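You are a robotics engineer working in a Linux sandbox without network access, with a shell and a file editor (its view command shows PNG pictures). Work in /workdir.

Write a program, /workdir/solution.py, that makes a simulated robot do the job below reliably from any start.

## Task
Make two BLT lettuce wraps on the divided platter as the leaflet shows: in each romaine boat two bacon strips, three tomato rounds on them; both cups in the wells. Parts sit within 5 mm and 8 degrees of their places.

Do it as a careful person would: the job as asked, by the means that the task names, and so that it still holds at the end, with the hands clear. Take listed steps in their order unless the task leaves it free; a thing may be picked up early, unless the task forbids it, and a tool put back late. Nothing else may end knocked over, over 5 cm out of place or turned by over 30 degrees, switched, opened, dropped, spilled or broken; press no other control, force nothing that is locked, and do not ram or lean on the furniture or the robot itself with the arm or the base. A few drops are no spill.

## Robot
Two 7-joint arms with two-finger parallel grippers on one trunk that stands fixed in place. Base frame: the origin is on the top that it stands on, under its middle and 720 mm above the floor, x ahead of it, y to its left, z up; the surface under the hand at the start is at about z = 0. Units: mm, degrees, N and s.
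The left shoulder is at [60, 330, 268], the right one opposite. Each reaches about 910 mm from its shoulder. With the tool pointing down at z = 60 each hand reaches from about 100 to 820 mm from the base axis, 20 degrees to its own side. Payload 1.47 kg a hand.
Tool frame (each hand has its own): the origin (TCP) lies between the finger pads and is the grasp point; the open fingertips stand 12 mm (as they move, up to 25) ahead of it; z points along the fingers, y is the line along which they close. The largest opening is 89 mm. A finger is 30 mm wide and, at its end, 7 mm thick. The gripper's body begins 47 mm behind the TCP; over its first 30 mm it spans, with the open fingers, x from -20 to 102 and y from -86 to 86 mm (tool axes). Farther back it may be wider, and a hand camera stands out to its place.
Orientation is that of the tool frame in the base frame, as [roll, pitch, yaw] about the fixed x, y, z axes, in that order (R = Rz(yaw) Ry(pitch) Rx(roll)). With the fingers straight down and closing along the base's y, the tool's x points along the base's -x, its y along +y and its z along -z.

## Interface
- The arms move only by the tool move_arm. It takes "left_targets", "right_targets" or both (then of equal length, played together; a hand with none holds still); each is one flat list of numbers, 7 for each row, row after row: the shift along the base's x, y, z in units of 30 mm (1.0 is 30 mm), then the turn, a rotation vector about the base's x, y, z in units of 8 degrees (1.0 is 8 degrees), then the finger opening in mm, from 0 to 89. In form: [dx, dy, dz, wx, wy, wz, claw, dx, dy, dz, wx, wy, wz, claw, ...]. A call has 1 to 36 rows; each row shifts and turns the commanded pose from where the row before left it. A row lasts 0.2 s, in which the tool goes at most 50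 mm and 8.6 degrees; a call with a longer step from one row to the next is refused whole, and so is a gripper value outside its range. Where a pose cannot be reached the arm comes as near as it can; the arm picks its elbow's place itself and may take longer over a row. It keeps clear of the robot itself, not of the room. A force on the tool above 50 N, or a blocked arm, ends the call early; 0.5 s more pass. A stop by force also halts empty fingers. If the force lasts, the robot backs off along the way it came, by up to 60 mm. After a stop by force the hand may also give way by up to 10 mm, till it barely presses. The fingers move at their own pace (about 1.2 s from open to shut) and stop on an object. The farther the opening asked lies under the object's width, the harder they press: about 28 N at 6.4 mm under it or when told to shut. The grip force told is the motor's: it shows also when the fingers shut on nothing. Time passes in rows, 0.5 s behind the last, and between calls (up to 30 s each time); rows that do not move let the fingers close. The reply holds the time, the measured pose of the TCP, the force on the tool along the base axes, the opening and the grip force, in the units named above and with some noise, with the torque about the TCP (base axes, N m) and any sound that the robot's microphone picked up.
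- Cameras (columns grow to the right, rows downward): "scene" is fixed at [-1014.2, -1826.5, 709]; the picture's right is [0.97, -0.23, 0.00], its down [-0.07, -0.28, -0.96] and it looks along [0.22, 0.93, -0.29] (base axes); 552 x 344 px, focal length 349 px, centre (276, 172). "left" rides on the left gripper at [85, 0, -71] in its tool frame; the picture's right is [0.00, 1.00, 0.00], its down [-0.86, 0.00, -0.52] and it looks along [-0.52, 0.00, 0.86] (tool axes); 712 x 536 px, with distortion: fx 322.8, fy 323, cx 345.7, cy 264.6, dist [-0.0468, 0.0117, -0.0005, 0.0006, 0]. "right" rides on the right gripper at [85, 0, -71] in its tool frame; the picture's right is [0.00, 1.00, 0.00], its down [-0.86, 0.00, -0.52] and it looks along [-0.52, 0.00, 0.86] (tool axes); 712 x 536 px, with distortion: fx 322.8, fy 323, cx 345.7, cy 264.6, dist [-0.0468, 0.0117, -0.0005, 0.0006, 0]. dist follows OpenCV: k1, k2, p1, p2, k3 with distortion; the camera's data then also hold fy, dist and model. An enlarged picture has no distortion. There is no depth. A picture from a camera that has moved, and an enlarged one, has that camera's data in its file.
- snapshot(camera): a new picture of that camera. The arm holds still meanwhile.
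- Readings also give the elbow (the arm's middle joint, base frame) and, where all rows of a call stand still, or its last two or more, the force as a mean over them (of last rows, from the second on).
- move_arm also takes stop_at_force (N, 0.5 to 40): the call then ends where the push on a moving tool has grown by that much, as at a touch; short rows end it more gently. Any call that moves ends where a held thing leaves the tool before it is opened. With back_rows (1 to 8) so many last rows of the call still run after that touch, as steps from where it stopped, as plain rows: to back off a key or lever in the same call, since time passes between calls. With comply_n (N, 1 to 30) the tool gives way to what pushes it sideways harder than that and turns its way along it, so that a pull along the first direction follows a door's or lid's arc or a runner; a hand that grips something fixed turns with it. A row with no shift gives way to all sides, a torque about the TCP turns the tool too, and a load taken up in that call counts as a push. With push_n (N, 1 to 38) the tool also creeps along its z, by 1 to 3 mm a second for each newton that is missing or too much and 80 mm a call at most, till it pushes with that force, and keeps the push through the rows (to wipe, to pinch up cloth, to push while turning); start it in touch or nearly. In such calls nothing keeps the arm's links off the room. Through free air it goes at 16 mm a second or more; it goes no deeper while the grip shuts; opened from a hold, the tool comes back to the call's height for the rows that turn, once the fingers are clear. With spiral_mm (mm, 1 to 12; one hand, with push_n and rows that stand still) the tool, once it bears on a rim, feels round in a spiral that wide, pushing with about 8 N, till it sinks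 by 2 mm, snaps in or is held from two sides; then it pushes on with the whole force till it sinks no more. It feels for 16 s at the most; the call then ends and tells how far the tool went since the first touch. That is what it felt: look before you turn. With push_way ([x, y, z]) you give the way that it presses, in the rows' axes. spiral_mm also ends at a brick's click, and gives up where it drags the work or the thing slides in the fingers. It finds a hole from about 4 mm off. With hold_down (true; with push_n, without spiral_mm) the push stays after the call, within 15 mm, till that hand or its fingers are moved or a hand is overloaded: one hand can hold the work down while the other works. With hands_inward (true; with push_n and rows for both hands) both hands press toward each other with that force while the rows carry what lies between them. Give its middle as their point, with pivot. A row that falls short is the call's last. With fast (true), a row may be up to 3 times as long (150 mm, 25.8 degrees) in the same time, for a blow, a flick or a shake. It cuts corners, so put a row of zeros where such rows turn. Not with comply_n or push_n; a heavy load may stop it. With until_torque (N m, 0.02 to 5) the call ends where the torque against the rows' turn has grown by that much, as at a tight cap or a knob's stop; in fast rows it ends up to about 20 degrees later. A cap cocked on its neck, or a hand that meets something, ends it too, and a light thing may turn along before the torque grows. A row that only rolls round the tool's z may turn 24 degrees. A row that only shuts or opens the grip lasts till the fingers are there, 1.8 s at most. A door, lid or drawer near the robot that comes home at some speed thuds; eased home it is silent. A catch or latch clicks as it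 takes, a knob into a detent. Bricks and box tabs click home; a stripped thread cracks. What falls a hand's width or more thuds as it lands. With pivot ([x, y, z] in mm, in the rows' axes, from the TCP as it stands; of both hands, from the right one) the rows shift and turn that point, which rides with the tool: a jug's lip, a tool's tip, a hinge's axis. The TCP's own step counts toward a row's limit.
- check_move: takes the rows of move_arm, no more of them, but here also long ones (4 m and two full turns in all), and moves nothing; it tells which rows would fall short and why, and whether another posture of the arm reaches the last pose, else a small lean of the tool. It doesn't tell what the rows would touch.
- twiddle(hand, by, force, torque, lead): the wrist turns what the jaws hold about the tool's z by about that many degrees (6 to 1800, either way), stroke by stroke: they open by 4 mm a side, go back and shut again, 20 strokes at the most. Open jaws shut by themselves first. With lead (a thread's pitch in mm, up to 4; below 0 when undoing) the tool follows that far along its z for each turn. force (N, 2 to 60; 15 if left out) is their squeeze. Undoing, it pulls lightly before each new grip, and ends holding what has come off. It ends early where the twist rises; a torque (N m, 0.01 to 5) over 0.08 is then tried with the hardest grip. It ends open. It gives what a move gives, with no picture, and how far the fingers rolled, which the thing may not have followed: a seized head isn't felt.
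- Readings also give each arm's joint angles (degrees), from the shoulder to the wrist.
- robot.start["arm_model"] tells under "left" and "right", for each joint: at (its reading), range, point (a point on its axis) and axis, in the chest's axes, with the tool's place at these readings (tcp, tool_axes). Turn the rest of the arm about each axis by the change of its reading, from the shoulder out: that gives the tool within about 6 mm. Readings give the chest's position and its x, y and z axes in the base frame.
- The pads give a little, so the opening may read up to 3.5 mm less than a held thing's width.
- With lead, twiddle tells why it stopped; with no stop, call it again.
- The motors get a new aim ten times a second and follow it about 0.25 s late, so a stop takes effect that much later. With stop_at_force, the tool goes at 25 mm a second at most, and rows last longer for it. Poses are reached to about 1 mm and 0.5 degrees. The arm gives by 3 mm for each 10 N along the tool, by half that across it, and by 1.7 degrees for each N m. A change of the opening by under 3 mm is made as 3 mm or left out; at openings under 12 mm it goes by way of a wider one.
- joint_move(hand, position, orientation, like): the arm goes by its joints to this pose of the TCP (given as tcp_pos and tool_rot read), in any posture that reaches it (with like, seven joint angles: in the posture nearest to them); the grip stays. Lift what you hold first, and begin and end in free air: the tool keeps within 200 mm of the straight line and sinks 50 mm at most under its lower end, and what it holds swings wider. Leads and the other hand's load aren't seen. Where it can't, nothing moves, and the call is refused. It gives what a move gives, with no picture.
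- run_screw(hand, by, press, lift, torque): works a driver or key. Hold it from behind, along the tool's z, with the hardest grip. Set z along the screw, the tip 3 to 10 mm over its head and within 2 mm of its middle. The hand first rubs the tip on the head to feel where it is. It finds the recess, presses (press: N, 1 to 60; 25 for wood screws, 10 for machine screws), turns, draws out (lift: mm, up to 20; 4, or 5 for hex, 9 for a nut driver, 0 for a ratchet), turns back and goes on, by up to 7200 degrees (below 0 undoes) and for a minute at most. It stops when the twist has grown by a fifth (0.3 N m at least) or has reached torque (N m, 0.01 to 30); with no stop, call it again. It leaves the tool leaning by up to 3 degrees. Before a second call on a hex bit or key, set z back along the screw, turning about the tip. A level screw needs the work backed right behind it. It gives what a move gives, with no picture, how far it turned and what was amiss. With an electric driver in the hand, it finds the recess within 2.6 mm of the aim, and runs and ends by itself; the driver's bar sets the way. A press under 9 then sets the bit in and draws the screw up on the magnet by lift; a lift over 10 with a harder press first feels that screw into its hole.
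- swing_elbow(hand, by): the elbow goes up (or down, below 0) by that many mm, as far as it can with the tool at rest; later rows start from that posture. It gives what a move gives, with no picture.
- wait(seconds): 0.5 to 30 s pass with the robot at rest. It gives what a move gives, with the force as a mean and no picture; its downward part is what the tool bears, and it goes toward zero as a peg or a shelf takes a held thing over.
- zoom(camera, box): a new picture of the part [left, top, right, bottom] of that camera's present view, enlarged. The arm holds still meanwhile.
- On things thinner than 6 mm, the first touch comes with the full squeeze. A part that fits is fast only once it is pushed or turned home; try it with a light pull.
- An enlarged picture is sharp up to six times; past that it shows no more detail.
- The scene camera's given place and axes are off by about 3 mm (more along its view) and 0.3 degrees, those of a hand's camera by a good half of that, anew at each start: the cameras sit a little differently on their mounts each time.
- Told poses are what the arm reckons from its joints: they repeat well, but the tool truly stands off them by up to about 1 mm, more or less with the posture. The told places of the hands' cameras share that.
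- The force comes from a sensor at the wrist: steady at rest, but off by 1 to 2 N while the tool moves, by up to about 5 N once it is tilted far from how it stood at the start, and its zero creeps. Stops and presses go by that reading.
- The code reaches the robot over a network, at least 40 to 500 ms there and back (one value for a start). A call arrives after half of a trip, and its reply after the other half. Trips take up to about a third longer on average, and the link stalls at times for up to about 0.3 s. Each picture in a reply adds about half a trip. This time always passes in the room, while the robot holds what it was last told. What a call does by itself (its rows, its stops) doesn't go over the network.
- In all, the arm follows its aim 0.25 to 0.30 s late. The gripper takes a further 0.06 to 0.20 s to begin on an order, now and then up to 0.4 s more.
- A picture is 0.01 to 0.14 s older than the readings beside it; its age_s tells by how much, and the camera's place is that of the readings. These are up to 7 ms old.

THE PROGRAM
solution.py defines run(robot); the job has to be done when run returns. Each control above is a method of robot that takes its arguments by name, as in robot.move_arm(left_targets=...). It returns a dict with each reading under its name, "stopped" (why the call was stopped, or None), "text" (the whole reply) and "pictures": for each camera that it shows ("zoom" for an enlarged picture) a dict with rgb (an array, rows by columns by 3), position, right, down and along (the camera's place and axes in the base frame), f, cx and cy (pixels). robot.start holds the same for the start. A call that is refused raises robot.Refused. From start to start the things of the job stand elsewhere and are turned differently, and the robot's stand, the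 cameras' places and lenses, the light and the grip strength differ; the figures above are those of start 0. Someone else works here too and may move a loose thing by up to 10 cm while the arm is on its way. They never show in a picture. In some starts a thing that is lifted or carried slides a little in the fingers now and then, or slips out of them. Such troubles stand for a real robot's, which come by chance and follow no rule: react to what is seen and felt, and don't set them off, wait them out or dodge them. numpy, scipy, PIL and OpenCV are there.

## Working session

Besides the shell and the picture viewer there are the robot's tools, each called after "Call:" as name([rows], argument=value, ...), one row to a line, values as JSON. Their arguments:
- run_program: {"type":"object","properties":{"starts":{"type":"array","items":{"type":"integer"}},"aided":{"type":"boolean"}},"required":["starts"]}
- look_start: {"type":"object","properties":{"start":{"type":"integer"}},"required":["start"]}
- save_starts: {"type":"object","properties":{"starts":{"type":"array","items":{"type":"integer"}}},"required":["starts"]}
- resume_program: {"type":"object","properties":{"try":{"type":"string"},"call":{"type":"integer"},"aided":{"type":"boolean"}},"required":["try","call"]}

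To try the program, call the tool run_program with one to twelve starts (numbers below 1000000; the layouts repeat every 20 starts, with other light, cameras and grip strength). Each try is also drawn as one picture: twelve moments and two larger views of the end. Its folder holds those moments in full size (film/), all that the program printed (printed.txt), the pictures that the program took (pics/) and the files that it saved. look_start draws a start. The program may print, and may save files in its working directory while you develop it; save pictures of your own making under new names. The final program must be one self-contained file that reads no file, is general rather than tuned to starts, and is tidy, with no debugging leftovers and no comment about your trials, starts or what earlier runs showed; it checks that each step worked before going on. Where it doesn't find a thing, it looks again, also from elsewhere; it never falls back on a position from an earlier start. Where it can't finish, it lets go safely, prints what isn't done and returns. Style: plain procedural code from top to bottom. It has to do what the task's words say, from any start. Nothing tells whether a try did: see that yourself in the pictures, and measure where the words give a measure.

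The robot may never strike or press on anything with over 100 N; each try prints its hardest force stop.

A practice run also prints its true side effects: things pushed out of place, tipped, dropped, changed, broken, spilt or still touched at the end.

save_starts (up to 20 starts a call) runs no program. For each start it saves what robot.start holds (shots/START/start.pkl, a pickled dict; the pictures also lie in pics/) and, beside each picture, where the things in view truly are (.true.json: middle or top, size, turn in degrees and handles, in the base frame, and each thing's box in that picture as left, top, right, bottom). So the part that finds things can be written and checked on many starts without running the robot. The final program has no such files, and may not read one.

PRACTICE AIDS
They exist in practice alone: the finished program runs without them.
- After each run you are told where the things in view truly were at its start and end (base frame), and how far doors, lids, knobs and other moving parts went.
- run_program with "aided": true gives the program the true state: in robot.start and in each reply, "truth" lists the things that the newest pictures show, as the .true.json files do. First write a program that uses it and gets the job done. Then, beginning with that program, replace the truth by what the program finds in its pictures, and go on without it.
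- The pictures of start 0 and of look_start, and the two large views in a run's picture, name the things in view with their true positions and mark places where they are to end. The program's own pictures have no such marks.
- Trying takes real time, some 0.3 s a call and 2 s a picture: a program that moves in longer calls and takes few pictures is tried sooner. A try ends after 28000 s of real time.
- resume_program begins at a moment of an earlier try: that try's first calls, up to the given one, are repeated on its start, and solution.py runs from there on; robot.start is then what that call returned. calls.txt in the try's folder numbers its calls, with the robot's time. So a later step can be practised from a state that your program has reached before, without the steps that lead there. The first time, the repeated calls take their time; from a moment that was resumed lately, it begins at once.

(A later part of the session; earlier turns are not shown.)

```bash
cd /workdir; cat act.py
```

```text
# ---------------------------------------------------------------- moving

SIDE = {"left": 1, "right": -1}
FINGERS_DOWN = np.diag([-1.0, 1.0, -1.0])
CLOSE_IN = 200  # nearer to the column than this, the plain posture can't hold the tool upright
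ROBOT = {}      # the robot, its last reply, each hand's ordered opening, and where a slip was felt


class Setback(Exception):
    """A step didn't work as planned."""


class LostHold(Setback):
    """The fingers don't hold the part."""


def reading(hand, name):
    return ROBOT["reply"][f"{hand}_{name}"]


def tool(hand):
    rot = Rotation.from_euler("xyz", reading(hand, "tool_rot"), degrees=True).as_matrix()
    return np.array(reading(hand, "tcp_pos"), float), rot


def pointing_down(yaw, pitch=0.0):
    """The tool with its camera looking toward `yaw`; a pitch makes the camera look steeper."""
    return turn([0, 0, yaw]) @ turn([0, pitch, 0]) @ FINGERS_DOWN


def yaw_of(rot):
    return heading_of(rot @ FINGERS_DOWN)


def column(hand):
    """Where the arm's own upright column stands."""
    return np.array(ROBOT["robot"].start["arm_model"][hand]["point"][0][:2], float)


def radius(hand, position):
    return np.linalg.norm(position[..., :2] - column(hand), axis=-1)


def bearing(hand, position):
    dx, dy = position[:2] - column(hand)
    return np.degrees(np.arctan2(dy, dx))


def outward(hand, position):
    return turn([0, 0, bearing(hand, position)])[:, 0]


def leaning(hand, position, rot, lean):
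    """The tool leant away from the column, so that its fingers point toward it."""
    return turn(np.cross([0, 0, lean], outward(hand, position))) @ rot


def twist(hand, pose):
    """How far the wrist is rolled from the middle of its range, at which the camera faces the column."""
    return wrap(yaw_of(pose[1]) - bearing(hand, pose[0]) - 180)


def rows_to(hand, goal, step):
    """Rows straight to the goal, but round the column, rolling the wrist the way that its joint allows."""
    pos, rot = tool(hand)
    yaw, goal_yaw = yaw_of(rot), yaw_of(goal[1])
    spin = wrap(goal_yaw - yaw)
    wrist = SIDE[hand] * reading(hand, "joint angles")[6] + spin - wrap(bearing(hand, goal[0]) - bearing(hand, pos))
    if abs(wrist) > 190 and abs(spin) > 20:
        spin -= 360 * np.sign(wrist)
    lean = turn([0, 0, -yaw]) @ rot
    tip_over = turn_of(turn([0, 0, -goal_yaw]) @ goal[1] @ lean.T)
    least = min(radius(hand, pos), radius(hand, goal[0]), CLOSE_IN + 20)
    length = np.linalg.norm(goal[0] - pos) * max(1, least / radius(hand, np.linspace(pos, goal[0])).min())
    count = int(np.ceil(max(1, length / step, np.hypot(spin, np.linalg.norm(tip_over)) / 8)))
    rows = []
    for part, point in zip(np.linspace(0, 1, count + 1)[1:], np.linspace(pos, goal[0], count + 1)[1:]):
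        next_pos = point + max(0, least - radius(hand, point)) * outward(hand, point)
        next_rot = turn([0, 0, yaw + spin * part]) @ turn(tip_over * part) @ lean
        rows.append([*(next_pos - pos) / 30, *turn_of(next_rot @ rot.T) / 8, ROBOT[hand]])
        pos, rot = next_pos, next_rot
    return rows


def play(hand, rows, **options):
    """Plays the rows. Returns why they were cut short, or an empty text."""
    for first in range(0, len(rows), 36):
        targets = [float(value) for row in rows[first:first + 36] for value in row]
        ROBOT["reply"] = ROBOT["robot"].move_arm(**{f"{hand}_targets": targets}, **options)
        if ROBOT["reply"]["stopped"]:
            return ROBOT["reply"]["stopped"]
    return ""


def move(hand, goal, opening=None, step=40, touch=None, within=3.0):
    """Moves to the goal. With `touch` it ends where it meets that force, and returns True then.

    A light grip can feel like a slip, so a slip is only noted here; the next picture decides.
    """
    if opening is not None:
        ROBOT[hand] = opening
    gap = np.inf
    for _ in range(12):
        stopped = play(hand, rows_to(hand, goal, step), **({"stop_at_force": touch} if touch else {}))
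        if "as was asked" in stopped:
            return True
        if "left the tool" in stopped:
            ROBOT["slip"] = tool(hand)[0]
            note("slip felt", ROBOT["slip"], reading(hand, "gripper_width"), reading(hand, "finger_force"))  #dev
            continue
        if stopped:
            raise Setback(stopped.split(";")[0])
        pos, rot = tool(hand)
        last_gap, gap = gap, max(np.linalg.norm(pos - goal[0]), np.linalg.norm(turn_of(rot @ goal[1].T)))
        if gap <= within:
            return False
        note("short", hand, pos, goal[0], reading(hand, "joint angles"))  #dev
        if gap > 0.8 * last_gap:
            break
    raise Setback("the arm fell short")


def set_fingers(hand, opening, rests=1):
    ROBOT[hand] = opening
    if play(hand, [[0, 0, 0, 0, 0, 0, opening]] * (1 + rests)):
        ROBOT["reply"] = ROBOT["robot"].wait(seconds=2)


def at_height(hand, pose, height):
    """The pose at another height; close to the column, the way up slants outward."""
    slant = np.clip(150 - radius(hand, pose[0]), 0, max(0, 0.7 * (height - 55)))
    return np.r_[pose[0][:2], height] + slant * outward(hand, pose[0]), pose[1]


def rise(hand, height, step=40):
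    if tool(hand)[0][2] < height - 1:
        move(hand, at_height(hand, tool(hand), height), step=step, within=25)


def change_posture(hand, roll=0.0, wrist_over=False, lean=0.0):
    """Takes the arm's plain posture, high over the table, or the one with the wrist turned over.

    With the wrist turned over the tool comes upright close to the arm's own column.
    """
    rise(hand, 130)
    pos, rot = tool(hand)
    direction, roll_joint = bearing(hand, pos), SIDE[hand] * roll
    like = [-SIDE[hand] * direction, -35, 0, 140, 0, 70, roll_joint]
    if wrist_over:
        way = 1 if roll_joint >= 0 else -1
        like = [like[0], 1.4 * lean - 15, 0, 130, 170 * way, -62, roll_joint - 172 * way]
    goal_rot = leaning(hand, pos, pointing_down(direction + 180 + roll), lean)
    angles = Rotation.from_matrix(goal_rot).as_euler("xyz", degrees=True)
    for reach, height in ((np.clip(radius(hand, pos), 270, 340), 250), (360, 330), (260, 330)):
        spot = np.r_[column(hand), height] + reach * outward(hand, pos)
        move(hand, (spot, pointing_down(yaw_of(rot))), within=np.inf)
        note("posture", hand, wrist_over, reading(hand, "joint angles"))  #dev
        try:
            ROBOT["reply"] = ROBOT["robot"].joint_move(hand=hand, position=spot.tolist(), orientation=angles.tolist(),
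                                                       like=[float(angle) for angle in like])
            return
        except ROBOT["robot"].Refused:
            continue
    raise Setback("the arm finds no way into its other posture")


def travel(hand, goal):
    """Takes the empty hand, open, to a pose well above the table, in the plain posture."""
    rise(hand, 110)
    if abs(reading(hand, "joint angles")[4]) > 90:
        change_posture(hand)
    move(hand, goal, opening=89, within=np.inf)
    joints = reading(hand, "joint angles")
    if max(abs(joints[2]), abs(joints[4])) > 50 or np.linalg.norm(tool(hand)[0] - goal[0]) > 15:
        change_posture(hand)
        move(hand, goal, within=np.inf)


def park(hand):
    travel(hand, (np.array([300.0, SIDE[hand] * 480, 260]), pointing_down(180)))


def look(hand):
    picture = ROBOT["robot"].snapshot(camera=hand)
    keep(picture, hand)  #dev
    return make_view(picture["pictures"][hand], hand, tool(hand), reading(hand, "gripper_width"))


def overview(hand, x, y, height=270.0):
    travel(hand, (np.array([x, y, height]), pointing_down(180, 15)))
    return look(hand)


# ---------------------------------------------------------------- the platter

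# The leaflet's places in its order, as (ahead, left, up) from the platter's middle. Of one
# kind the place farthest from the hand comes first, so that nothing is carried over it later.
PLACES = {
    "boat": [(0, -96, 12), (0, 96, 12)],
    "bacon": [(3, lane + side, 4) for lane in (96, -96) for side in (14, -14)],
    "tomato": [(ahead, lane, 10) for lane in (96, -96) for ahead in (44, 3, -38)],
    "pickle": [(52, 0, 15.5)],
    "sauce": [(-52, 0, 15.5)],
}
PLATTER = {}  # its pose as each hand measures it
PLACED = {}   # for each filled place, as a pair of kind and position: the part's pose on the platter


def open_places(kind):
    return [place for place in PLACES[kind] if (kind, place) not in PLACED]


def placed_parts(platter):
    return [(kind, compose(platter, pose)) for (kind, _), pose in PLACED.items()]


def find_platter(hand):
    for x in (370, 300, 440):
        for y in (60, -80, 200, 340):
            view = overview(hand, x, SIDE[hand] * y)
            for rough in search("platter", view)[:3]:
                pose, quality = fit("platter", rough, [without(view, placed_parts(rough))], [10, 10, 3, 0.5, 0.5, 5])
                note("platter", pose, quality)  #dev
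                if quality > 0.9:
                    return level([*pose[0][:2], 7], heading_of(pose[1]))
    raise Setback("the platter isn't to be seen")


def calibrate(hand, pose):
    """Finds the camera's true mount and its colour cast from three views of the empty platter."""
    for _ in range(3):
        views = []
        for roll in (-100, 0, 100):
            rot = pointing_down(bearing(hand, pose[0]) + 180 + roll, 12)
            travel(hand, (np.r_[pose[0][:2] + 10 * rot[:2, 0], 190], rot))
            views.append(look(hand))
        pose, quality = fit("platter", pose, views, [20, 20, 0.1, 0.05, 0.05, 5], with_mount=True)
        note("calibrated", hand, pose, quality, MOUNT[hand])  #dev
        if quality > 0.8:
            break
        MOUNT[hand] = np.zeros(6)
        pose = find_platter(hand)
    else:
        raise Setback("the views of the platter don't agree")
    floor = carried(pose, [(a, b, -1) for a in range(-90, 91, 10) for b in (-120, -100, -80, 80, 100, 120)])
    colours = np.vstack([sample(view["log"], project(view, floor)[None])[0] for view in views])
    seen = np.hstack([sample(view["free"], project(view, floor)[None])[0] for view in views]) > 0.9
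    colours = colours[seen & (colours.max(axis=1) < np.log(252))]
    if len(colours) > 20:
        CAST[hand] = np.median(colours - colours[:, 1:2], axis=0)
    PLATTER[hand] = pose


def follow_platter(hand, view, cover=()):
    """Whether a picture shows the platter where it was; if it has slid a little, that is taken up."""
    pose, quality = fit("platter", PLATTER[hand], [without(view, [*cover, *placed_parts(PLATTER[hand])])],
                        [3, 3, 0.1, 0.05, 0.05, 1.5])
    slid = np.linalg.norm(carried(pose, SHAPE["platter"]) - carried(PLATTER[hand], SHAPE["platter"]), axis=1).max()
    note("follow %.2f %.2f" % (quality, slid), pose[0] - PLATTER[hand][0])  #dev
    if quality > 0.85 and slid > 2.5:
        PLATTER[hand] = pose
    return quality > 0.55


def platter_view(hand):
    """A picture of the whole platter, which is sought anew if it has been moved."""
    view = overview(hand, PLATTER[hand][0][0] + 40, PLATTER[hand][0][1], 220.0)
    if not follow_platter(hand, view):
        PLATTER["left"] = PLATTER["right"] = find_platter(hand)
        view = overview(hand, PLATTER[hand][0][0] + 40, PLATTER[hand][0][1], 220.0)
    return view


def leaflet_overlap(hand, points):
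    """How deep points reach into the room that is left free for the leaflet, leaning behind the platter."""
    a, b, z = ((points - PLATTER[hand][0]) @ PLATTER[hand][1]).T
    return max(0.0, np.minimum(a - 155 - 0.65 * z, 340 - abs(b)).max())


def on_platter(hand, position, margin=10):
    a, b, _ = PLATTER[hand][1].T @ (position - PLATTER[hand][0]).T
    return (abs(a) < 113 + margin) & (abs(b) < 147 + margin)


def look_of(hand, kind, pose):
    """The outline to fit: of a tomato round in a boat, on the bacon, only the top face stands out."""
    a, b, _ = relative(PLATTER[hand], pose)[0]
    return "topping" if kind == "tomato" and abs(a) < 75 and abs(abs(b) - 96) < 40 else kind


# ---------------------------------------------------------------- picking up

LONG = ("boat", "bacon")
FLAT = ("bacon", "tomato")
CUPS = ("pickle", "sauce")
HALF_HEIGHT = {"boat": 13, "bacon": 2, "tomato": 4, "pickle": 16.5, "sauce": 16.5}
# The openings to come down with, to grip and to let go; the food takes only about a millimetre's squeeze.
OPEN = {"boat": 89, "bacon": 36, "tomato": 49, "pickle": 70, "sauce": 70}
SHUT = {"boat": 76.5, "bacon": 26, "tomato": 37.6, "pickle": 52, "sauce": 52}
LET_GO = {"boat": 89, "bacon": 31, "tomato": 44, "pickle": 64, "sauce": 64}
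# The least force that a grip must show, and the step by which it gets tighter until it does.
LEAST_GRIP = {"boat": 2.5, "bacon": 0.5, "tomato": 0.2, "pickle": 3, "sauce": 3}
TIGHTER = 0.9
HAND_CORNERS = np.array([(x, y, z) for x in (-20, 115) for y in (-86, 86) for z in (-47, -90)])
IN_HAND_DOUBT = [1.0, 0.5, 3, 1.5, 6, 1.5]  # a held part may slide or sag between the pads


def grip_point(kind, pose):
    """Where the TCP is to be: a boat is held toward its stem, where it fits the fingers, a cup by its rim."""
    if kind == "boat":
        return carried(pose, [-55, 0, 7]) + [0, 0, 7]
    if kind in FLAT:
        return pose[0] + [0, 0, tip_ahead(SHUT[kind]) - HALF_HEIGHT[kind] + 0.5]
    return carried(pose, [0, 0, 15]) + [0, 0, 9]


def run_up(kind, pose):
    """From the grip to where the fingers come down: round a boat they do so nearer to its narrow stem."""
    return pose[1][:, 0] * (-22 if kind == "boat" else 0)


def is_close_in(hand, kind, pose):
    point = grip_point(kind, pose)
    return min(radius(hand, point), radius(hand, point + run_up(kind, pose))) < CLOSE_IN


def loose_parts(hand, kind, view):
    """The parts of that kind in a picture that aren't in their places yet, with how well each shows."""
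    found = []
    placed = [pose for other_kind, pose in placed_parts(PLATTER[hand]) if other_kind == kind]
    for rough in search(kind, view, placed):
        guesses = [rough]
        if kind in CUPS:  # a cup may stand aslant on a board's edge
            guesses += [(rough[0] - turn(tip)[:, 2] * [16, 16, 0], turn(tip)) for tip in ring(20, 0, 4)]
        fits = [fit(look_of(hand, kind, rough), guess, [view], [10, 10, 2, 8, 8, 8], reaches=(12, 6, 3, 2))
                for guess in guesses]
        pose, quality = max(fits, key=lambda result: result[1] - tilt_of(result[0][1]) / 200)
        known = any(np.linalg.norm(pose[0][:2] - other[0][:2]) < 10 for other in placed)
        least = 0.8 if kind in CUPS or leaflet_overlap(hand, pose[0][None] * [1, 1, 0]) else 0.55
        note("  seen", kind, pose, quality, known)  #dev
        if quality > least and not known and radius(hand, pose[0]) < 680:
            found.append((pose, quality))
    return found


def find_part(hand, kind, lost_at=None):
    """Looks from one spot after another for a part. Returns its pose and the picture that shows it.

    After a setback it looks on the platter first, and then where that happened.
< truncated lines 352-487 >
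...hat opening, and farther in small steps until they press on the part."""
    for opening in opening - TIGHTER * np.arange(5):
        set_fingers(hand, opening + 4)  # this centres the part, so that the last stroke is short and soft
        for _ in range(2):
            set_fingers(hand, opening, rests=3)
            note("grip", kind, opening, reading(hand, "gripper_width"), reading(hand, "finger_force"))  #dev
            if reading(hand, "finger_force") >= LEAST_GRIP[kind]:
                return
    raise LostHold(f"the fingers have no proper hold on the {kind}")


def pick_up(hand, kind, pose, view, tried, lost_holds):
    """Grips a part, with the hand turned otherwise than in `tried`. Returns its pose in the tool frame."""
    yaw = choose_yaw(hand, kind, pose, view, tried)
    tried.append(yaw)
    note("PICK", kind, pose, yaw)  #dev
    pose = come_down_round(hand, kind, pose, yaw, view)
    shut_on(hand, kind, SHUT[kind] - TIGHTER * np.clip((lost_holds - 1) / 3, 0, 1))
    position, rot = relative(tool(hand), pose)
    return measure_held(hand, kind, (position * [1, 0, 1], rot), [3, 1, 0.5, 2, 3, 2])[0]


# ---------------------------------------------------------------- setting down

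def turned_by(kind, rot):
    """How far a part is turned from the way it is to lie; a strip may lie either way round."""
    return {"boat": heading_of(rot), "bacon": wrap(2 * heading_of(rot)) / 2}.get(kind, 0.0)


def tool_pose_for(kind, held, target, yaw):
    """The tool's pose that has the held part level at the target, with the hand turned about as `yaw`."""
    rot = pointing_down(yaw)
    normal = rot @ held[1][:, 2]
    axis = np.cross(normal * np.sign(normal[2]), [0, 0, 1])
    tilt = tilt_of(rot @ held[1])
    if tilt > (2 if kind == "boat" else 5):
        rot = turn(axis / np.linalg.norm(axis) * min(tilt, 15)) @ rot
    rot = turn([0, 0, -turned_by(kind, target[1].T @ rot @ held[1])]) @ rot
    return target[0] - rot @ held[0], rot


def carry(hand, kind, held, goal):
    """Lifts the held part just clear of everything on the table and brings it over the goal."""
    height = (65 if kind == "boat" else 48) + HALF_HEIGHT[kind] - (goal[1] @ held[0])[2]
    move(hand, raised(tool(hand), 10), step=5, within=8)
    rise(hand, height, step=25)
    move(hand, (np.r_[goal[0][:2], height], goal[1]), step=30)


def let_go(hand, kind):
    set_fingers(hand, LET_GO[kind], rests=2)
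    move(hand, raised(tool(hand), 25), step=8, within=15)


def free_spot(hand, kind, pose, view):
    """A bare spot near a part, on a board if there is one, where the plain posture reaches well."""
    grid, uv, clutter = clutter_plan(view, 8)
    room = depth_inside(kind, heading_of(pose[1]), margin=20) > -14
    cost = 3000 * (1 - mean_under(1 - clutter, room)) + np.linalg.norm(grid - pose[0][:2], axis=2)
    cost += 120 * mean_under(sample(colour_map(view, "wood"), uv), room)
    grip_offset = grip_point(kind, pose)[:2] - pose[0][:2]
    points = np.c_[grid.reshape(-1, 2), np.zeros(cost.size)]
    cost[radius(hand, grid + grip_offset) < CLOSE_IN + 15 + np.linalg.norm(run_up(kind, pose))] = np.inf
    cost[on_platter(hand, points, 40).reshape(cost.shape)] = np.inf
    note("spot", grid[np.unravel_index(cost.argmin(), cost.shape)], cost.min())  #dev
    return level([*grid[np.unravel_index(cost.argmin(), cost.shape)], 8 + HALF_HEIGHT[kind]], heading_of(pose[1]))


def move_out(hand, kind, held, spot):
    """Lays the held part flat on a spot, from where it can be taken anew."""
    yaw = yaw_of(tool(hand)[1])
    if kind not in LONG:
        yaw += wrap(bearing(hand, spot[0]) - bearing(hand, tool(hand)[0]))
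    goal = tool_pose_for(kind, held, spot, yaw)
    carry(hand, kind, held, goal)
    held, _ = measure_held(hand, kind, held, IN_HAND_DOUBT)
    if not move(hand, raised(goal, 8), step=4, touch=3):
        move(hand, raised(goal, -12), step=1, touch=2)
    let_go(hand, kind)


def set_down(hand, kind, held, aim):
    """Brings the held part to `aim`, a pose on the platter, and lets it go there."""
    def goal(above=0.0):
        pose = tool_pose_for(kind, held, compose(PLATTER[hand], aim), heading_of(PLATTER[hand][1]) + 180)
        # Food is let go just above its bed, so that the fingers stay off the boat's sloping walls.
        tips = 22.5 if kind == "bacon" else 17
        return raised(pose, above + max(0, tips - lowest_tip(pose, SHUT[kind])))

    if kind == "boat" and np.linalg.norm(goal()[0] - tool(hand)[0]) < 30:
        move(hand, raised(tool(hand), 10), step=5)
    else:
        # The last stretch comes in from the side, so that it doesn't pass over the part's neighbours.
        aside = 0 if kind in CUPS else 70 * SIDE[hand]
        carry(hand, kind, held, (goal()[0] + PLATTER[hand][1][:, 1] * aside, goal()[1]))
        held, view = measure_held(hand, kind, held, IN_HAND_DOUBT)
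        follow_platter(hand, view, [(kind, compose(tool(hand), held))])
        move(hand, (np.r_[goal()[0][:2], tool(hand)[0][2]], goal()[1]), step=25)
    move(hand, goal(12), step=10)
    held, _ = measure_held(hand, kind, held, IN_HAND_DOUBT)
    move(hand, goal(8), step=4)
    move(hand, goal(0 if kind in FLAT else -1.5), step=1.3, touch=2.5)
    note("down", bool(ROBOT["reply"]["stopped"]), tool(hand)[0] - goal()[0], reading(hand, "force"), reading(hand, "joint angles"))  #dev
    let_go(hand, kind)


def drag(hand, over, top, change):
    """From a pose over a flat part, rests the shut fingertips on its top and draws it along."""
    move(hand, at_height(hand, over, with_tips_at(over, 0, top + 45)[0][2]), opening=0, step=30, within=12)
    set_fingers(hand, 0, rests=2)
    unloaded = reading(hand, "force")[2]
    move(hand, with_tips_at(over, 0, top + 15), step=15, within=5)
    if move(hand, with_tips_at(over, 0, top + 5), step=3, touch=2) \
            or move(hand, with_tips_at(over, 0, top - 12), step=1, touch=2):
        note("DRAG", change, lowest_tip(tool(hand), 0), unloaded, reading(hand, "force"), reading(hand, "joint angles"))  #dev
        play(hand, rows_to(hand, shifted(tool(hand), change), 1.5), push_n=float(max(1, 2 + unloaded)), push_way=[0, 0, -1])
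        note("dragged", lowest_tip(tool(hand), 0), reading(hand, "force"))  #dev
    rise(hand, 90, step=10)


def slide(hand, kind, pose, aim):
    """Draws a flat part from one pose on the platter to another."""
    over = compose(PLATTER[hand], pose)[0], pointing_down(heading_of(PLATTER[hand][1]) + 180)
    shift = 1.1 * PLATTER[hand][1] @ (aim[0] - pose[0]) * [1, 1, 0]  # the part lags a little
    drag(hand, over, over[0][2] + HALF_HEIGHT[kind], np.r_[shift, 0, 0, -turned_by(kind, pose[1])])


def draw_out(hand, kind, pose, view):
    """Draws a flat part away from the column, where it lies too close for the fingers to get beside it."""
    lean, away = 25, outward(hand, pose[0])
    change_posture(hand, wrist_over=True, lean=lean)
    rot = leaning(hand, pose[0], pointing_down(bearing(hand, pose[0]) + 180), lean)
    move(hand, (np.r_[pose[0][:2], 110] + 60 * away, rot), opening=OPEN[kind], within=25)
    pose = measure_again(hand, kind, pose, [view])
    low_corner = pose[0] + away * max(10, 117 - radius(hand, pose[0]))
    over = low_corner - rot @ [15, 0, tip_ahead(0)], rot
    shift = away * (160 - radius(hand, pose[0]))
    drag(hand, over, pose[0][2] + SHAPE[kind][:, 2].max() + 19 * np.sin(np.radians(tilt_of(pose[1]))), np.r_[shift, 0, 0, 0])
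    set_fingers(hand, OPEN[kind])
    measure_again(hand, kind, level([*(pose[0] + 0.9 * shift)[:2], 8 + HALF_HEIGHT[kind]]), [])


def clear_hand(hand, kind):
    """After a setback: lays down what the hand may still hold, and lifts the hand."""
    if 0 < ROBOT[hand] < LET_GO[kind]:
        move(hand, with_tips_at(tool(hand), ROBOT[hand], 0), step=1.5, touch=2, within=np.inf)
        let_go(hand, kind)
    rise(hand, 110, step=15)


# ---------------------------------------------------------------- checking

def aim_for(kind, place):
    """Where to set a part: at its place, in line with its boat, and just clear of its neighbours."""
    aim = np.array(place, float)
    if kind == "boat":  # it comes to rest a little short of where it is held
        return level(aim + [1.2, 0, 0])
    if kind in CUPS:
        return level(aim)
    for (other_kind, other_place), pose in PLACED.items():
        apart = np.subtract(place, other_place)
        if other_kind == "boat" and abs(apart[1]) < 30:
            aim[:2] += (carried(pose, apart) - place)[:2] / 2 + (apart[:2] - [3, 0]) * [0.03, 0.06]
    axis, gap = (1, 29.3) if kind == "bacon" else (0, 41.7)
    for (other_kind, _), pose in PLACED.items():
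        apart = aim - pose[0]
        if other_kind == kind and np.linalg.norm(apart[:2]) < gap:
            aim[axis] += np.sign(apart[axis]) * min(gap - abs(apart[axis]), 2)
    return level(aim)


def pose_on_platter(hand, kind, guess, view):
    """The pose on the platter of a part near `guess`; None if the picture doesn't show it there."""
    pose = compose(PLATTER[hand], guess)
    pose, quality = fit(look_of(hand, kind, pose), pose, [view], [5, 5, 0.5, 3, 3, 5])
    near = min(PLACES[kind], key=lambda place: np.linalg.norm(guess[0] - place))  #dev
    note("placed", kind, near, relative(PLATTER[hand], pose)[0] - near, heading_of(relative(PLATTER[hand], pose)[1]), tilt_of(pose[1]), quality, off=(kind, pose), true_place=near)  #dev
    return relative(PLATTER[hand], pose) if quality > 0.65 else None


def measure_placed(hand, kind, guess):
    """The same, from close by and from up to three sides."""
    for ahead, aside in ((15, 0), (-25, -40), (40, 40)):
        spot = carried(PLATTER[hand], [guess[0][0] / 2 + ahead, 0.8 * guess[0][1] + aside, 150])
        rise(hand, 90)
        move(hand, (spot, pointing_down(heading_of(PLATTER[hand][1]) + 180, 10)), opening=89, within=20)
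        view = look(hand)
        if not follow_platter(hand, view, [(kind, compose(PLATTER[hand], guess))]):
            continue
        pose = pose_on_platter(hand, kind, guess, view)
        if pose is not None:
            return pose
    return None


def sits_well(kind, place, pose, slack=0.0):
    """Whether a part is safely within the task's limits, and leaves its neighbours their room."""
    if pose is None:
        return False
    most_off, most_turned = (3.3, 3.5) if kind == "boat" else (3.7, 6)
    room = {"bacon": 26.2, "tomato": 38.8}.get(kind, 0)
    others = [PLACED.get((kind, other), level(other))[0] for other in PLACES[kind] if other != place]
    return (np.linalg.norm(pose[0][:2] - place[:2]) < most_off + slack and tilt_of(pose[1]) < 7
            and abs(turned_by(kind, pose[1])) < most_turned + slack
            and all(np.linalg.norm((pose[0] - other)[:2]) > room - slack for other in others))


def settle(hand, kind, place, guess):
    """Measures the part at a place and slides a flat one home. Returns whether it sits well then."""
    for slides_left in range(3 if kind in FLAT else 0, -1, -1):
        pose = measure_placed(hand, kind, guess)
        if sits_well(kind, place, pose):
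            PLACED[kind, place] = pose
            return True
        if pose is None or not slides_left:
            return False
        guess = aim_for(kind, place)
        slide(hand, kind, pose, guess)


def check_platter(hand):
    """Measures the placed parts anew, and reopens the places of those that have shifted."""
    view = platter_view(hand)
    bacon_covered = any(kind == "tomato" for kind, _ in PLACED)
    for (kind, place), guess in list(PLACED.items()):
        if kind == "bacon" and bacon_covered:
            continue
        if not sits_well(kind, place, pose_on_platter(hand, kind, guess, view), 0.8) \
                and not sits_well(kind, place, measure_placed(hand, kind, guess), 0.8):
            print(f"a {kind} has left its place")
            del PLACED[kind, place]


# ---------------------------------------------------------------- the job

def place_one(hand, kind, pose, view, tried, lost_holds):
    """Takes a part to an open place, or one step toward it."""
    position, rot = relative(PLATTER[hand], pose)
    place = min(open_places(kind), key=lambda place: np.linalg.norm(position[:2] - place[:2]))
    if np.linalg.norm(position[:2] - place[:2]) > 25 or abs(turned_by(kind, rot)) > 20:
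        place = open_places(kind)[0]
    elif settle(hand, kind, place, level([*position[:2], place[2]], turned_by(kind, rot))):
        return
    if kind == "tomato" and radius(hand, pose[0]) < 130 and len(tried) % 3 < 2:
        tried.append(bearing(hand, pose[0]))
        draw_out(hand, kind, pose, view)
        return
    held = pick_up(hand, kind, pose, view, tried, lost_holds)
    aslant = kind not in LONG and tilt_of(tool(hand)[1] @ held[1]) > 10
    if is_close_in(hand, kind, pose) or (aslant and not on_platter(hand, pose[0])):
        move_out(hand, kind, held, free_spot(hand, kind, pose, view))
        return
    aim = aim_for(kind, place)
    set_down(hand, kind, held, aim)
    if not settle(hand, kind, place, aim):
        raise Setback(f"the {kind} doesn't sit in its place")


def fill_places(hand, kind):
    lost_at, tried, setbacks = None, [], []
    for _ in range(2 * len(PLACES[kind]) + 16):
        pose, view = find_part(hand, kind, lost_at)
        if pose is None:
            raise Setback(f"no more {kind} is to be seen")
        ROBOT["slip"] = None
        try:
            place_one(hand, kind, pose, view, tried, sum(isinstance(setback, LostHold) for setback in setbacks))
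            lost_at, tried, setbacks = None, [], []
        except Setback as setback:
            print(f"{kind}: {setback}")
            lost_at = tool(hand)[0] if ROBOT["slip"] is None else ROBOT["slip"]
            setbacks.append(setback)
            clear_hand(hand, kind)
        if not open_places(kind):
            return
        if len(setbacks) > 8:
            break
    raise Setback(f"too many setbacks with the {kind}")


def run(robot):
    ROBOT.update(robot=robot, reply=robot.start, left=89, right=89, slip=None)
    try:
        park("left")
        calibrate("right", find_platter("right"))
        park("right")
        calibrate("left", PLATTER["right"])
        for _ in range(3 * len(PLACES)):
            unfinished = [kind for kind in PLACES if open_places(kind)]
            if not unfinished:
                break
            hand, idle_hand = ("right", "left") if unfinished[0] in FLAT else ("left", "right")
            park(idle_hand)
            fill_places(hand, unfinished[0])
            check_platter(hand)
    except Setback as setback:
        print(f"giving up: {setback}")
        for hand in SIDE:
            set_fingers(hand, 89)
            play(hand, rows_to(hand, at_height(hand, tool(hand), 270), 20))
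    for kind in PLACES:
        if open_places(kind):
            print(f"not done: {len(open_places(kind))} of {len(PLACES[kind])} places for {kind}")
    final()  #dev
```

```bash
cd /workdir; sed -n 350,490p act.py
```

```text
    After a setback it looks on the platter first, and then where that happened.
    """
    spots = []
    if lost_at is not None:
        view = platter_view(hand)
        for pose, _ in loose_parts(hand, kind, view):
            if on_platter(hand, pose[0]):
                return pose, view
        spots.append(np.clip(lost_at[:2] + [50, 0], [320, -650], [430, 650]))
    spots += [PLATTER[hand][0][:2] + [ahead, SIDE[hand] * aside]
              for ahead in (60, -10, 130) for aside in (310, 190, 430, 0, 550, -150)]
    for spot in spots:
        view = overview(hand, *spot)
        found = loose_parts(hand, kind, view)
        if found:
            near = spot if lost_at is None else lost_at[:2]
            pose, _ = min(found, key=lambda part: (part[1] < 0.7, not on_platter(hand, part[0][0]),
                                                   max(0, CLOSE_IN - radius(hand, part[0][0])),
                                                   np.linalg.norm(part[0][0][:2] - near)))
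            return pose, view
    return None, None


def choose_yaw(hand, kind, pose, view, avoid):
    """The turn of the hand that leaves most room for the fingers and suits the arm."""
    point = grip_point(kind, pose)
    grid, _, clutter = clutter_plan(view, pose[0][2] + HALF_HEIGHT[kind] / 2)
    pads = [(x, side * (OPEN[kind] / 2 + y), 0) for x in range(-16, 17, 4) for y in (2, 5, 8, 11) for side in (-1, 1)]
    costs = {}
    for yaw in [heading_of(pose[1]), heading_of(pose[1]) + 180] if kind in LONG else range(0, 360, 10):
        grasp = point, pointing_down(yaw)
        cells = (carried(grasp, pads)[:, :2] - grid[0, 0]) / CELL
        roll = abs(twist(hand, grasp))
        cost = 100 * sample(clutter, cells[None, :, ::-1]).mean() + abs(wrap(yaw - 180)) / 12
        cost += 5 * leaflet_overlap(hand, carried(grasp, HAND_CORNERS)) + 5 * max(0, roll - 140)
        cost += sum(30 * np.cos(np.radians(yaw - tried)) ** 8 for tried in avoid)
        if is_close_in(hand, kind, pose):
            cost += 2 * max(0, roll - np.clip(radius(hand, point) - 85, 20, 45)) + 3 * max(0, 10 - roll)
        if kind not in LONG and tilt_of(pose[1]) > 10:
            cost += 300 * abs(pose[1][:, 2] @ grasp[1][:, 1])
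        costs[yaw] = cost
    return min(costs, key=costs.get)


def grasp_pose(hand, kind, pose, yaw):
    """The tool's pose for the grip: in line with a long part, and leaning away from a column close by."""
    point, rot = grip_point(kind, pose), pointing_down(yaw)
    if kind in LONG:
        heading, slope = heading_of(pose[1]), np.degrees(np.arcsin(pose[1][2, 0]))
        pitch = np.clip(-slope, -25, 25) if abs(slope) > 4 else 0
        rot = turn([0, 0, heading]) @ turn([0, pitch, 0]) @ pointing_down(0 if abs(wrap(yaw - heading)) < 90 else 180)
    away, distance = outward(hand, point), radius(hand, point)
    if kind in CUPS:  # the pads are wide enough to take a cup a little off its middle
        aside = np.clip(138 - distance, 0, 7)
        point, distance = point + away * aside, distance + aside
    lean = np.clip(0.65 * (138 - distance), 0, 21)
    if kind in FLAT:  # the leaning fingertips' low corner must come beside the part
        point = point - away * np.clip(distance - 101, 0, 0.35 * lean)
    leant = leaning(hand, point, rot, lean)
    return point + (rot - leant)[:, 2] * (tip_ahead(SHUT[kind]) if kind in FLAT else 9), leant


def lowest_tip(pose, opening):
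    return carried(pose, [(x, y, tip_ahead(opening)) for x in (-15, 15)
                          for y in (-opening / 2 - 7, opening / 2 + 7)])[:, 2].min()


def with_tips_at(pose, opening, height):
    return raised(pose, height - lowest_tip(pose, opening))


def measure_again(hand, kind, pose, views):
    """Adds a picture from where the hand is, and refines the part's pose with it."""
    views.append(look(hand))
    pose, _ = fit(look_of(hand, kind, pose), pose, views, [10, 10, 6, 10, 10, 8])
    _, quality = fit(look_of(hand, kind, pose), pose, views[-1:], [1, 1, 0.5, 2, 2, 1], reaches=(2.5,))
    note("measured", kind, pose, quality, off=(kind, pose))  #dev
    if quality < 0.5:
        raise Setback(f"the {kind} isn't where it was seen")
    return pose


def come_down_round(hand, kind, pose, yaw, view):
    """Lowers the open fingers round a part, looking again on the way. Returns the part's pose."""
    opening, half, views = OPEN[kind], HALF_HEIGHT[kind], [view]
    grasp = grasp_pose(hand, kind, pose, yaw)
    if is_close_in(hand, kind, pose):
        change_posture(hand, twist(hand, grasp), wrist_over=True)
    elif abs(reading(hand, "joint angles")[2]) > 25:
        change_posture(hand, twist(hand, tool(hand)))
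    height = with_tips_at(grasp, opening, max(60, pose[0][2] + half + 35))[0][2]
    move(hand, at_height(hand, grasp, height + 60), opening=opening, within=40)
    move(hand, at_height(hand, grasp, height), step=30, within=8)
    pose = measure_again(hand, kind, pose, views)
    top = pose[0][2] + half + SHAPE[kind][:, 1].max() * np.sin(np.radians(tilt_of(pose[1])))
    if move(hand, with_tips_at(grasp_pose(hand, kind, pose, yaw), opening, top + 7), step=4, touch=3, within=5):
        raise Setback(f"something is in the way over the {kind}")
    pose = measure_again(hand, kind, pose, views)
    grasp = grasp_pose(hand, kind, pose, yaw)
    entry = grasp[0] + run_up(kind, pose), grasp[1]
    move(hand, with_tips_at(entry, opening, top + 5), step=4)
    if kind not in FLAT:
        if move(hand, entry, step=1.5, touch=2.5) or move(hand, grasp, step=2, touch=2.5):
            raise Setback(f"a finger met the {kind} or its neighbour")
        return pose
    touched = move(hand, with_tips_at(grasp, opening, pose[0][2] - half - 3), step=1, touch=2)
    ground = lowest_tip(tool(hand), opening)
    note("ground %.1f" % ground, touched)  #dev
    if ground > pose[0][2] + half + 0.7:
        raise Setback(f"a finger met the {kind} or its neighbour")
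    if touched:
        move(hand, raised(tool(hand), 0.3 + tip_ahead(SHUT[kind]) - tip_ahead(opening)))
        if tilt_of(pose[1]) < 8 and abs(ground + half - pose[0][2]) < 3:
            pose = level([*pose[0][:2], ground + half - 0.2], heading_of(pose[1]))
    return pose


def measure_held(hand, kind, held, doubt):
    """The held part's pose in the tool frame, and the picture that shows it.

    If it doesn't show, the hand looks once more against another background.
    """
    for again in (False, True):
        if again:
            rise(hand, tool(hand)[0][2] + 35, step=10)
        view = look(hand)
        pose, quality = fit(kind, held, [dict(view, camera=relative(tool(hand), view["camera"]))], doubt)
        note("held", kind, pose[0], turn_of(pose[1] @ FINGERS_DOWN)[:2], quality, reading(hand, "finger_force"), off=(kind, compose(tool(hand), pose)))  #dev
        if quality > 0.5 and abs(pose[0][2] - held[0][2]) < (20 if kind == "boat" else 8):
            return pose, view
    if reading(hand, "finger_force") < 0.5:
        set_fingers(hand, LET_GO[kind])
    raise LostHold(f"the {kind} isn't between the fingers")


def shut_on(hand, kind, opening):
    """Shuts the fingers to that opening, and farther in small steps until they press on the part."""
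    for opening in opening - TIGHTER * np.arange(5):
        set_fingers(hand, opening + 4)  # this centres the part, so that the last stroke is short and soft
        for _ in range(2):
```

```bash
cd /workdir; awk '$1>170 && $1<262' runs/030_start211/log.txt | sed -E 's/ +/ /g' | cut -c1-220; ls runs/030_start211; grep -n -i -E "side|broken" runs/030_start211/*.txt | head
```

```text
 173.0 #28 held bacon [0.5 0.3 23.7] [-0.2 0.1] 1.00 2.30 | err [-0.1 0.2 -0.2] t0
 177.3 #28 down False [-0.6 -0.0 -0.4] [-0.1 -0.1 0.1] [68 19 -13 126 8 36 49]
 183.7 #29 follow 1.00 0.20 [0.1 0.0 -0.0]
 183.7 #29 placed bacon (3, 110, 4) [-0.6 1.0 0.0] -0.35 0.52 1.00 | err [0.2 -0.2 -0.0] t0 TRUE [-1.0 1.0 0.0] y-90
 188.1 #30 seen bacon [439.3 -294.2 15.1] h90 t3 1.00 False
 188.1 #30 seen bacon [439.7 -435.9 15.4] h90 t5 0.97 False
 188.1 #30 seen bacon [376.6 -435.7 15.2] h90 t1 1.00 False
 188.1 #30 seen bacon [303.5 -271.0 14.9] h76 t8 0.29 False
 188.1 #30 PICK bacon [376.6 -435.7 15.2] h90 t1 90.09
 191.3 #30 posture right False [51 -41 -45 138 -29 76 22]
 198.4 #31 measured bacon [377.6 -435.3 18.4] h90 t1 1.00 | err [0.6 -0.3 0.4] t0
 201.5 #32 measured bacon [377.6 -435.4 18.5] h90 t1 1.00 | err [0.6 -0.4 0.5] t0
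 206.6 #32 ground 16.0 True
 213.9 #32 grip bacon 26.00 26.50 0.00
 215.6 #32 grip bacon 26.00 26.50 0.20
 218.7 #32 grip bacon 25.10 25.20 0.00
 220.3 #32 grip bacon 25.10 25.20 0.10
 223.5 #32 grip bacon 24.20 24.40 0.10
 225.2 #32 grip bacon 24.20 24.40 0.00
 228.3 #32 grip bacon 23.30 23.50 0.70
 228.3 #33 held bacon [-0.1 -0.0 23.7] [0.0 -0.2] 0.90 0.70 | err [0.0 -0.2 -0.4] t0
 235.1 #34 held bacon [-0.8 0.4 25.7] [-0.0 -1.6] 0.87 1.10 | err [-0.7 0.5 -2.7] t0
 235.1 #34 follow 1.00 0.71 [0.4 0.2 0.0]
 238.3 #35 held bacon [-1.7 0.6 27.2] [0.0 -2.5] 0.94 0.70 | err [-1.4 -0.1 -4.0] t0
 242.4 #35 down False [-0.3 0.5 -0.5] [-0.2 -0.1 -0.3] [16 19 36 131 -20 36 68]
 248.5 #36 follow 1.00 0.25 [-0.0 -0.1 -0.0]
 248.5 #36 placed bacon (3, 82, 4) [0.1 -1.0 -0.1] -1.65 0.79 0.72 | err [-0.0 0.8 -0.1] t0 TRUE [0.0 -2.0 0.0] y89
 251.9 #37 seen bacon [439.2 -294.3 15.2] h90 t2 1.00 False
 251.9 #37 seen bacon [439.4 -435.8 15.3] h90 t4 0.98 False
 251.9 #37 seen bacon [302.9 -270.4 14.9] h76 t10 0.30 False
 251.9 #37 seen bacon [407.5 -757.4 15.3] h93 t6 0.55 False
 251.9 #37 PICK bacon [439.2 -294.3 15.2] h90 t2 90.12
 257.8 #38 measured bacon [439.4 -294.9 18.7] h90 t3 1.00 | err [0.4 0.1 0.7] t0
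 261.0 #39 measured bacon [439.4 -294.9 18.3] h90 t3 1.00 | err [0.4 0.1 0.3] t0
calls.txt
film
film.png
k001.pkl
k002.pkl
k003.pkl
k004.pkl
k005.pkl
k006.pkl
k007.pkl
k008.pkl
k009.pkl
k010.pkl
k011.pkl
k012.pkl
k013.pkl
k014.pkl
k015.pkl
k016.pkl
k017.pkl
k018.pkl
k019.pkl
k020.pkl
k021.pkl
k022.pkl
k023.pkl
k024.pkl
k025.pkl
k026.pkl
k027.pkl
k028.pkl
k029.pkl
k030.pkl
k031.pkl
k032.pkl
k033.pkl
k034.pkl
k035.pkl
k036.pkl
k037.pkl
k038.pkl
k039.pkl
k040.pkl
k041.pkl
k042.pkl
k043.pkl
k044.pkl
k045.pkl
k046.pkl
k047.pkl
k048.pkl
k049.pkl
k050.pkl
k051.pkl
k052.pkl
k053.pkl
k054.pkl
k055.pkl
k056.pkl
k057.pkl
k058.pkl
k059.pkl
k060.pkl
k061.pkl
k062.pkl
k063.pkl
k064.pkl
k065.pkl
k066.pkl
k067.pkl
k068.pkl
k069.pkl
k070.pkl
k071.pkl
k072.pkl
k073.pkl
k074.pkl
k075.pkl
k076.pkl
k077.pkl
k078.pkl
k079.pkl
k080.pkl
k081.pkl
k082.pkl
k083.pkl
k084.pkl
k085.pkl
k086.pkl
k087.pkl
k088.pkl
k089.pkl
k090.pkl
k091.pkl
k092.pkl
k093.pkl
k094.pkl
k095.pkl
k096.pkl
k097.pkl
k098.pkl
k099.pkl
k100.pkl
k101.pkl
k102.pkl
k103.pkl
k104.pkl
k105.pkl
k106.pkl
k107.pkl
k108.pkl
k109.pkl
k110.pkl
k111.pkl
k112.pkl
k113.pkl
k114.pkl
k115.pkl
k116.pkl
k117.pkl
k118.pkl
k119.pkl
k120.pkl
k121.pkl
k122.pkl
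k123.pkl
k124.pkl
k125.pkl
log.txt
pics
printed.txt
solution.py
```

```bash
cd /workdir; awk '{ if (0) print }' /dev/null; grep -n -E "." runs/030_start211/calls.txt | awk -F: '{print}' | grep -E " (15[6-9]|16[0-3]|20[4-9]|21[0-9]|26[4-9]|270)\.[0-9]" | cut -c1-260 | head -40; cat runs/030_start211/printed.txt | head -30
```

```text
83:83 158.2 s move_arm
84:84 159.3 s move_arm
85:85 160.8 s move_arm
86:86 162.4 s move_arm
87:87 162.9 s snapshot
112:112 206.6 s move_arm
113:113 207.6 s move_arm
114:114 209.1 s move_arm
115:115 211.1 s move_arm
116:116 213.9 s wait
117:117 215.6 s move_arm
118:118 216.8 s move_arm
119:119 218.7 s move_arm
149:149 265.9 s move_arm
150:150 267.0 s move_arm
151:151 268.4 s move_arm
152:152 270.1 s move_arm
153:153 270.4 s snapshot
```

```bash
cd /workdir; cat exr.py; cat dev.py
```

```text
def show(hand, label, kind):
    o = ROBOT['robot'].snapshot(camera=hand); keep(o, hand)
    T = [t for t in o.get('truth', []) if t['name'] == _NAME[kind]]
    p = tool(hand)[0]
    t = min(T, key=lambda t: np.linalg.norm(p - t['centre'])) if T else {}
    _print(label, reading(hand, 'gripper_width'), reading(hand, 'finger_force'), reading(hand, 'force'), p, t.get('centre'), t.get('yaw'), t.get('tilt'), t.get('size'), str(ROBOT['reply']['stopped'])[:40])
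def run(robot):
    ROBOT.update(robot=robot, reply=robot.start, left=89, right=89, slip=None)
    if robot.start['right_gripper_width'] < 40:
        hand, kind = 'right', 'bacon'
        ROBOT[hand] = 26
        show(hand, 'start', kind)
        for opening in (25.3, 24.6, 23.9, 23.2, 22.5):
            set_fingers(hand, opening + 3.5); set_fingers(hand, opening, rests=3); show(hand, opening, kind)
            if reading(hand, 'finger_force') > 0.8: break
        move(hand, raised(tool(hand), 30), step=5); show(hand, 'lift', kind)
    else:
        hand, kind = 'left', 'boat'
        show(hand, 'start', kind)
        for opening in (80, 76.5):
            set_fingers(hand, opening, rests=1 if opening == 80 else 3); show(hand, opening, kind)
        for opening in (75, 73.5, 72, 70.5):
            set_fingers(hand, opening + 3.5); set_fingers(hand, opening, rests=3); show(hand, opening, kind)
            if reading(hand, 'finger_force') > 2.5: break
        move(hand, raised(tool(hand), 30), step=5); show(hand, 'lift', kind)


import pickle as _pk, time as _tm
_D = dict(n=0, truth=[], all={})
_NAME = {'boat': 'romaine boat', 'bacon': 'crisp bacon strip', 'tomato': 'roma tomato round', 'pickle': 'pickle cup', 'sauce': 'special sauce cup', 'platter': 'divided platter'}
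def _f(a):
    if isinstance(a, tuple) and len(a) == 2 and np.shape(a[1]) == (3, 3):
        return '%s h%.0f t%.0f' % (_f(a[0]), heading_of(a[1]), tilt_of(a[1]))
    if isinstance(a, (np.ndarray, list)):
        return '[' + ' '.join(('%.1f' if len(a) != 7 else '%.0f') % x for x in a) + ']'
    return '%.2f' % a if isinstance(a, (float, np.floating)) else str(a)
def note(*args, off=None, true_place=None):
    s = '%6.1f #%d ' % (ROBOT['reply']['t'], _D['n']) + ' '.join(_f(a) for a in args)
    T = [t for t in _D['truth'] if off and t['name'] == _NAME[off[0]]]
    if T:
        t = min(T, key=lambda t: np.linalg.norm(off[1][0] - t['centre']))
        s += ' | err %s t%d' % (_f(off[1][0] - t['centre']), t['tilt'])
        P = [p for p in _D['truth'] if p['name'] == 'divided platter']
        if true_place and P:
            s += ' TRUE %s y%.0f' % (_f(relative(level(P[0]['centre'], P[0]['yaw'] + 90), level(t['centre']))[0] - true_place), t['yaw'])
    open('log.txt', 'a').write(s + '\n')
def keep(o, hand):
    _D['n'] += 1; _D['truth'] = o.get('truth', [])
    p = dict(o['pictures'][hand]); p['rgb'] = cv2.imencode('.png', p['rgb'])[1]
    _pk.dump(dict(pic=p, hand=hand, tool=tool(hand), w=reading(hand, 'gripper_width'), truth=_D['truth'], mount=MOUNT[hand], cast=CAST[hand], platter=PLATTER.get(hand)), open('k%03d.pkl' % _D['n'], 'wb'))
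def final():
    note('END cpu %.0f' % _tm.process_time())
_print = print
def print(*a):
    _print(*a); note('PRINT', *a)
```

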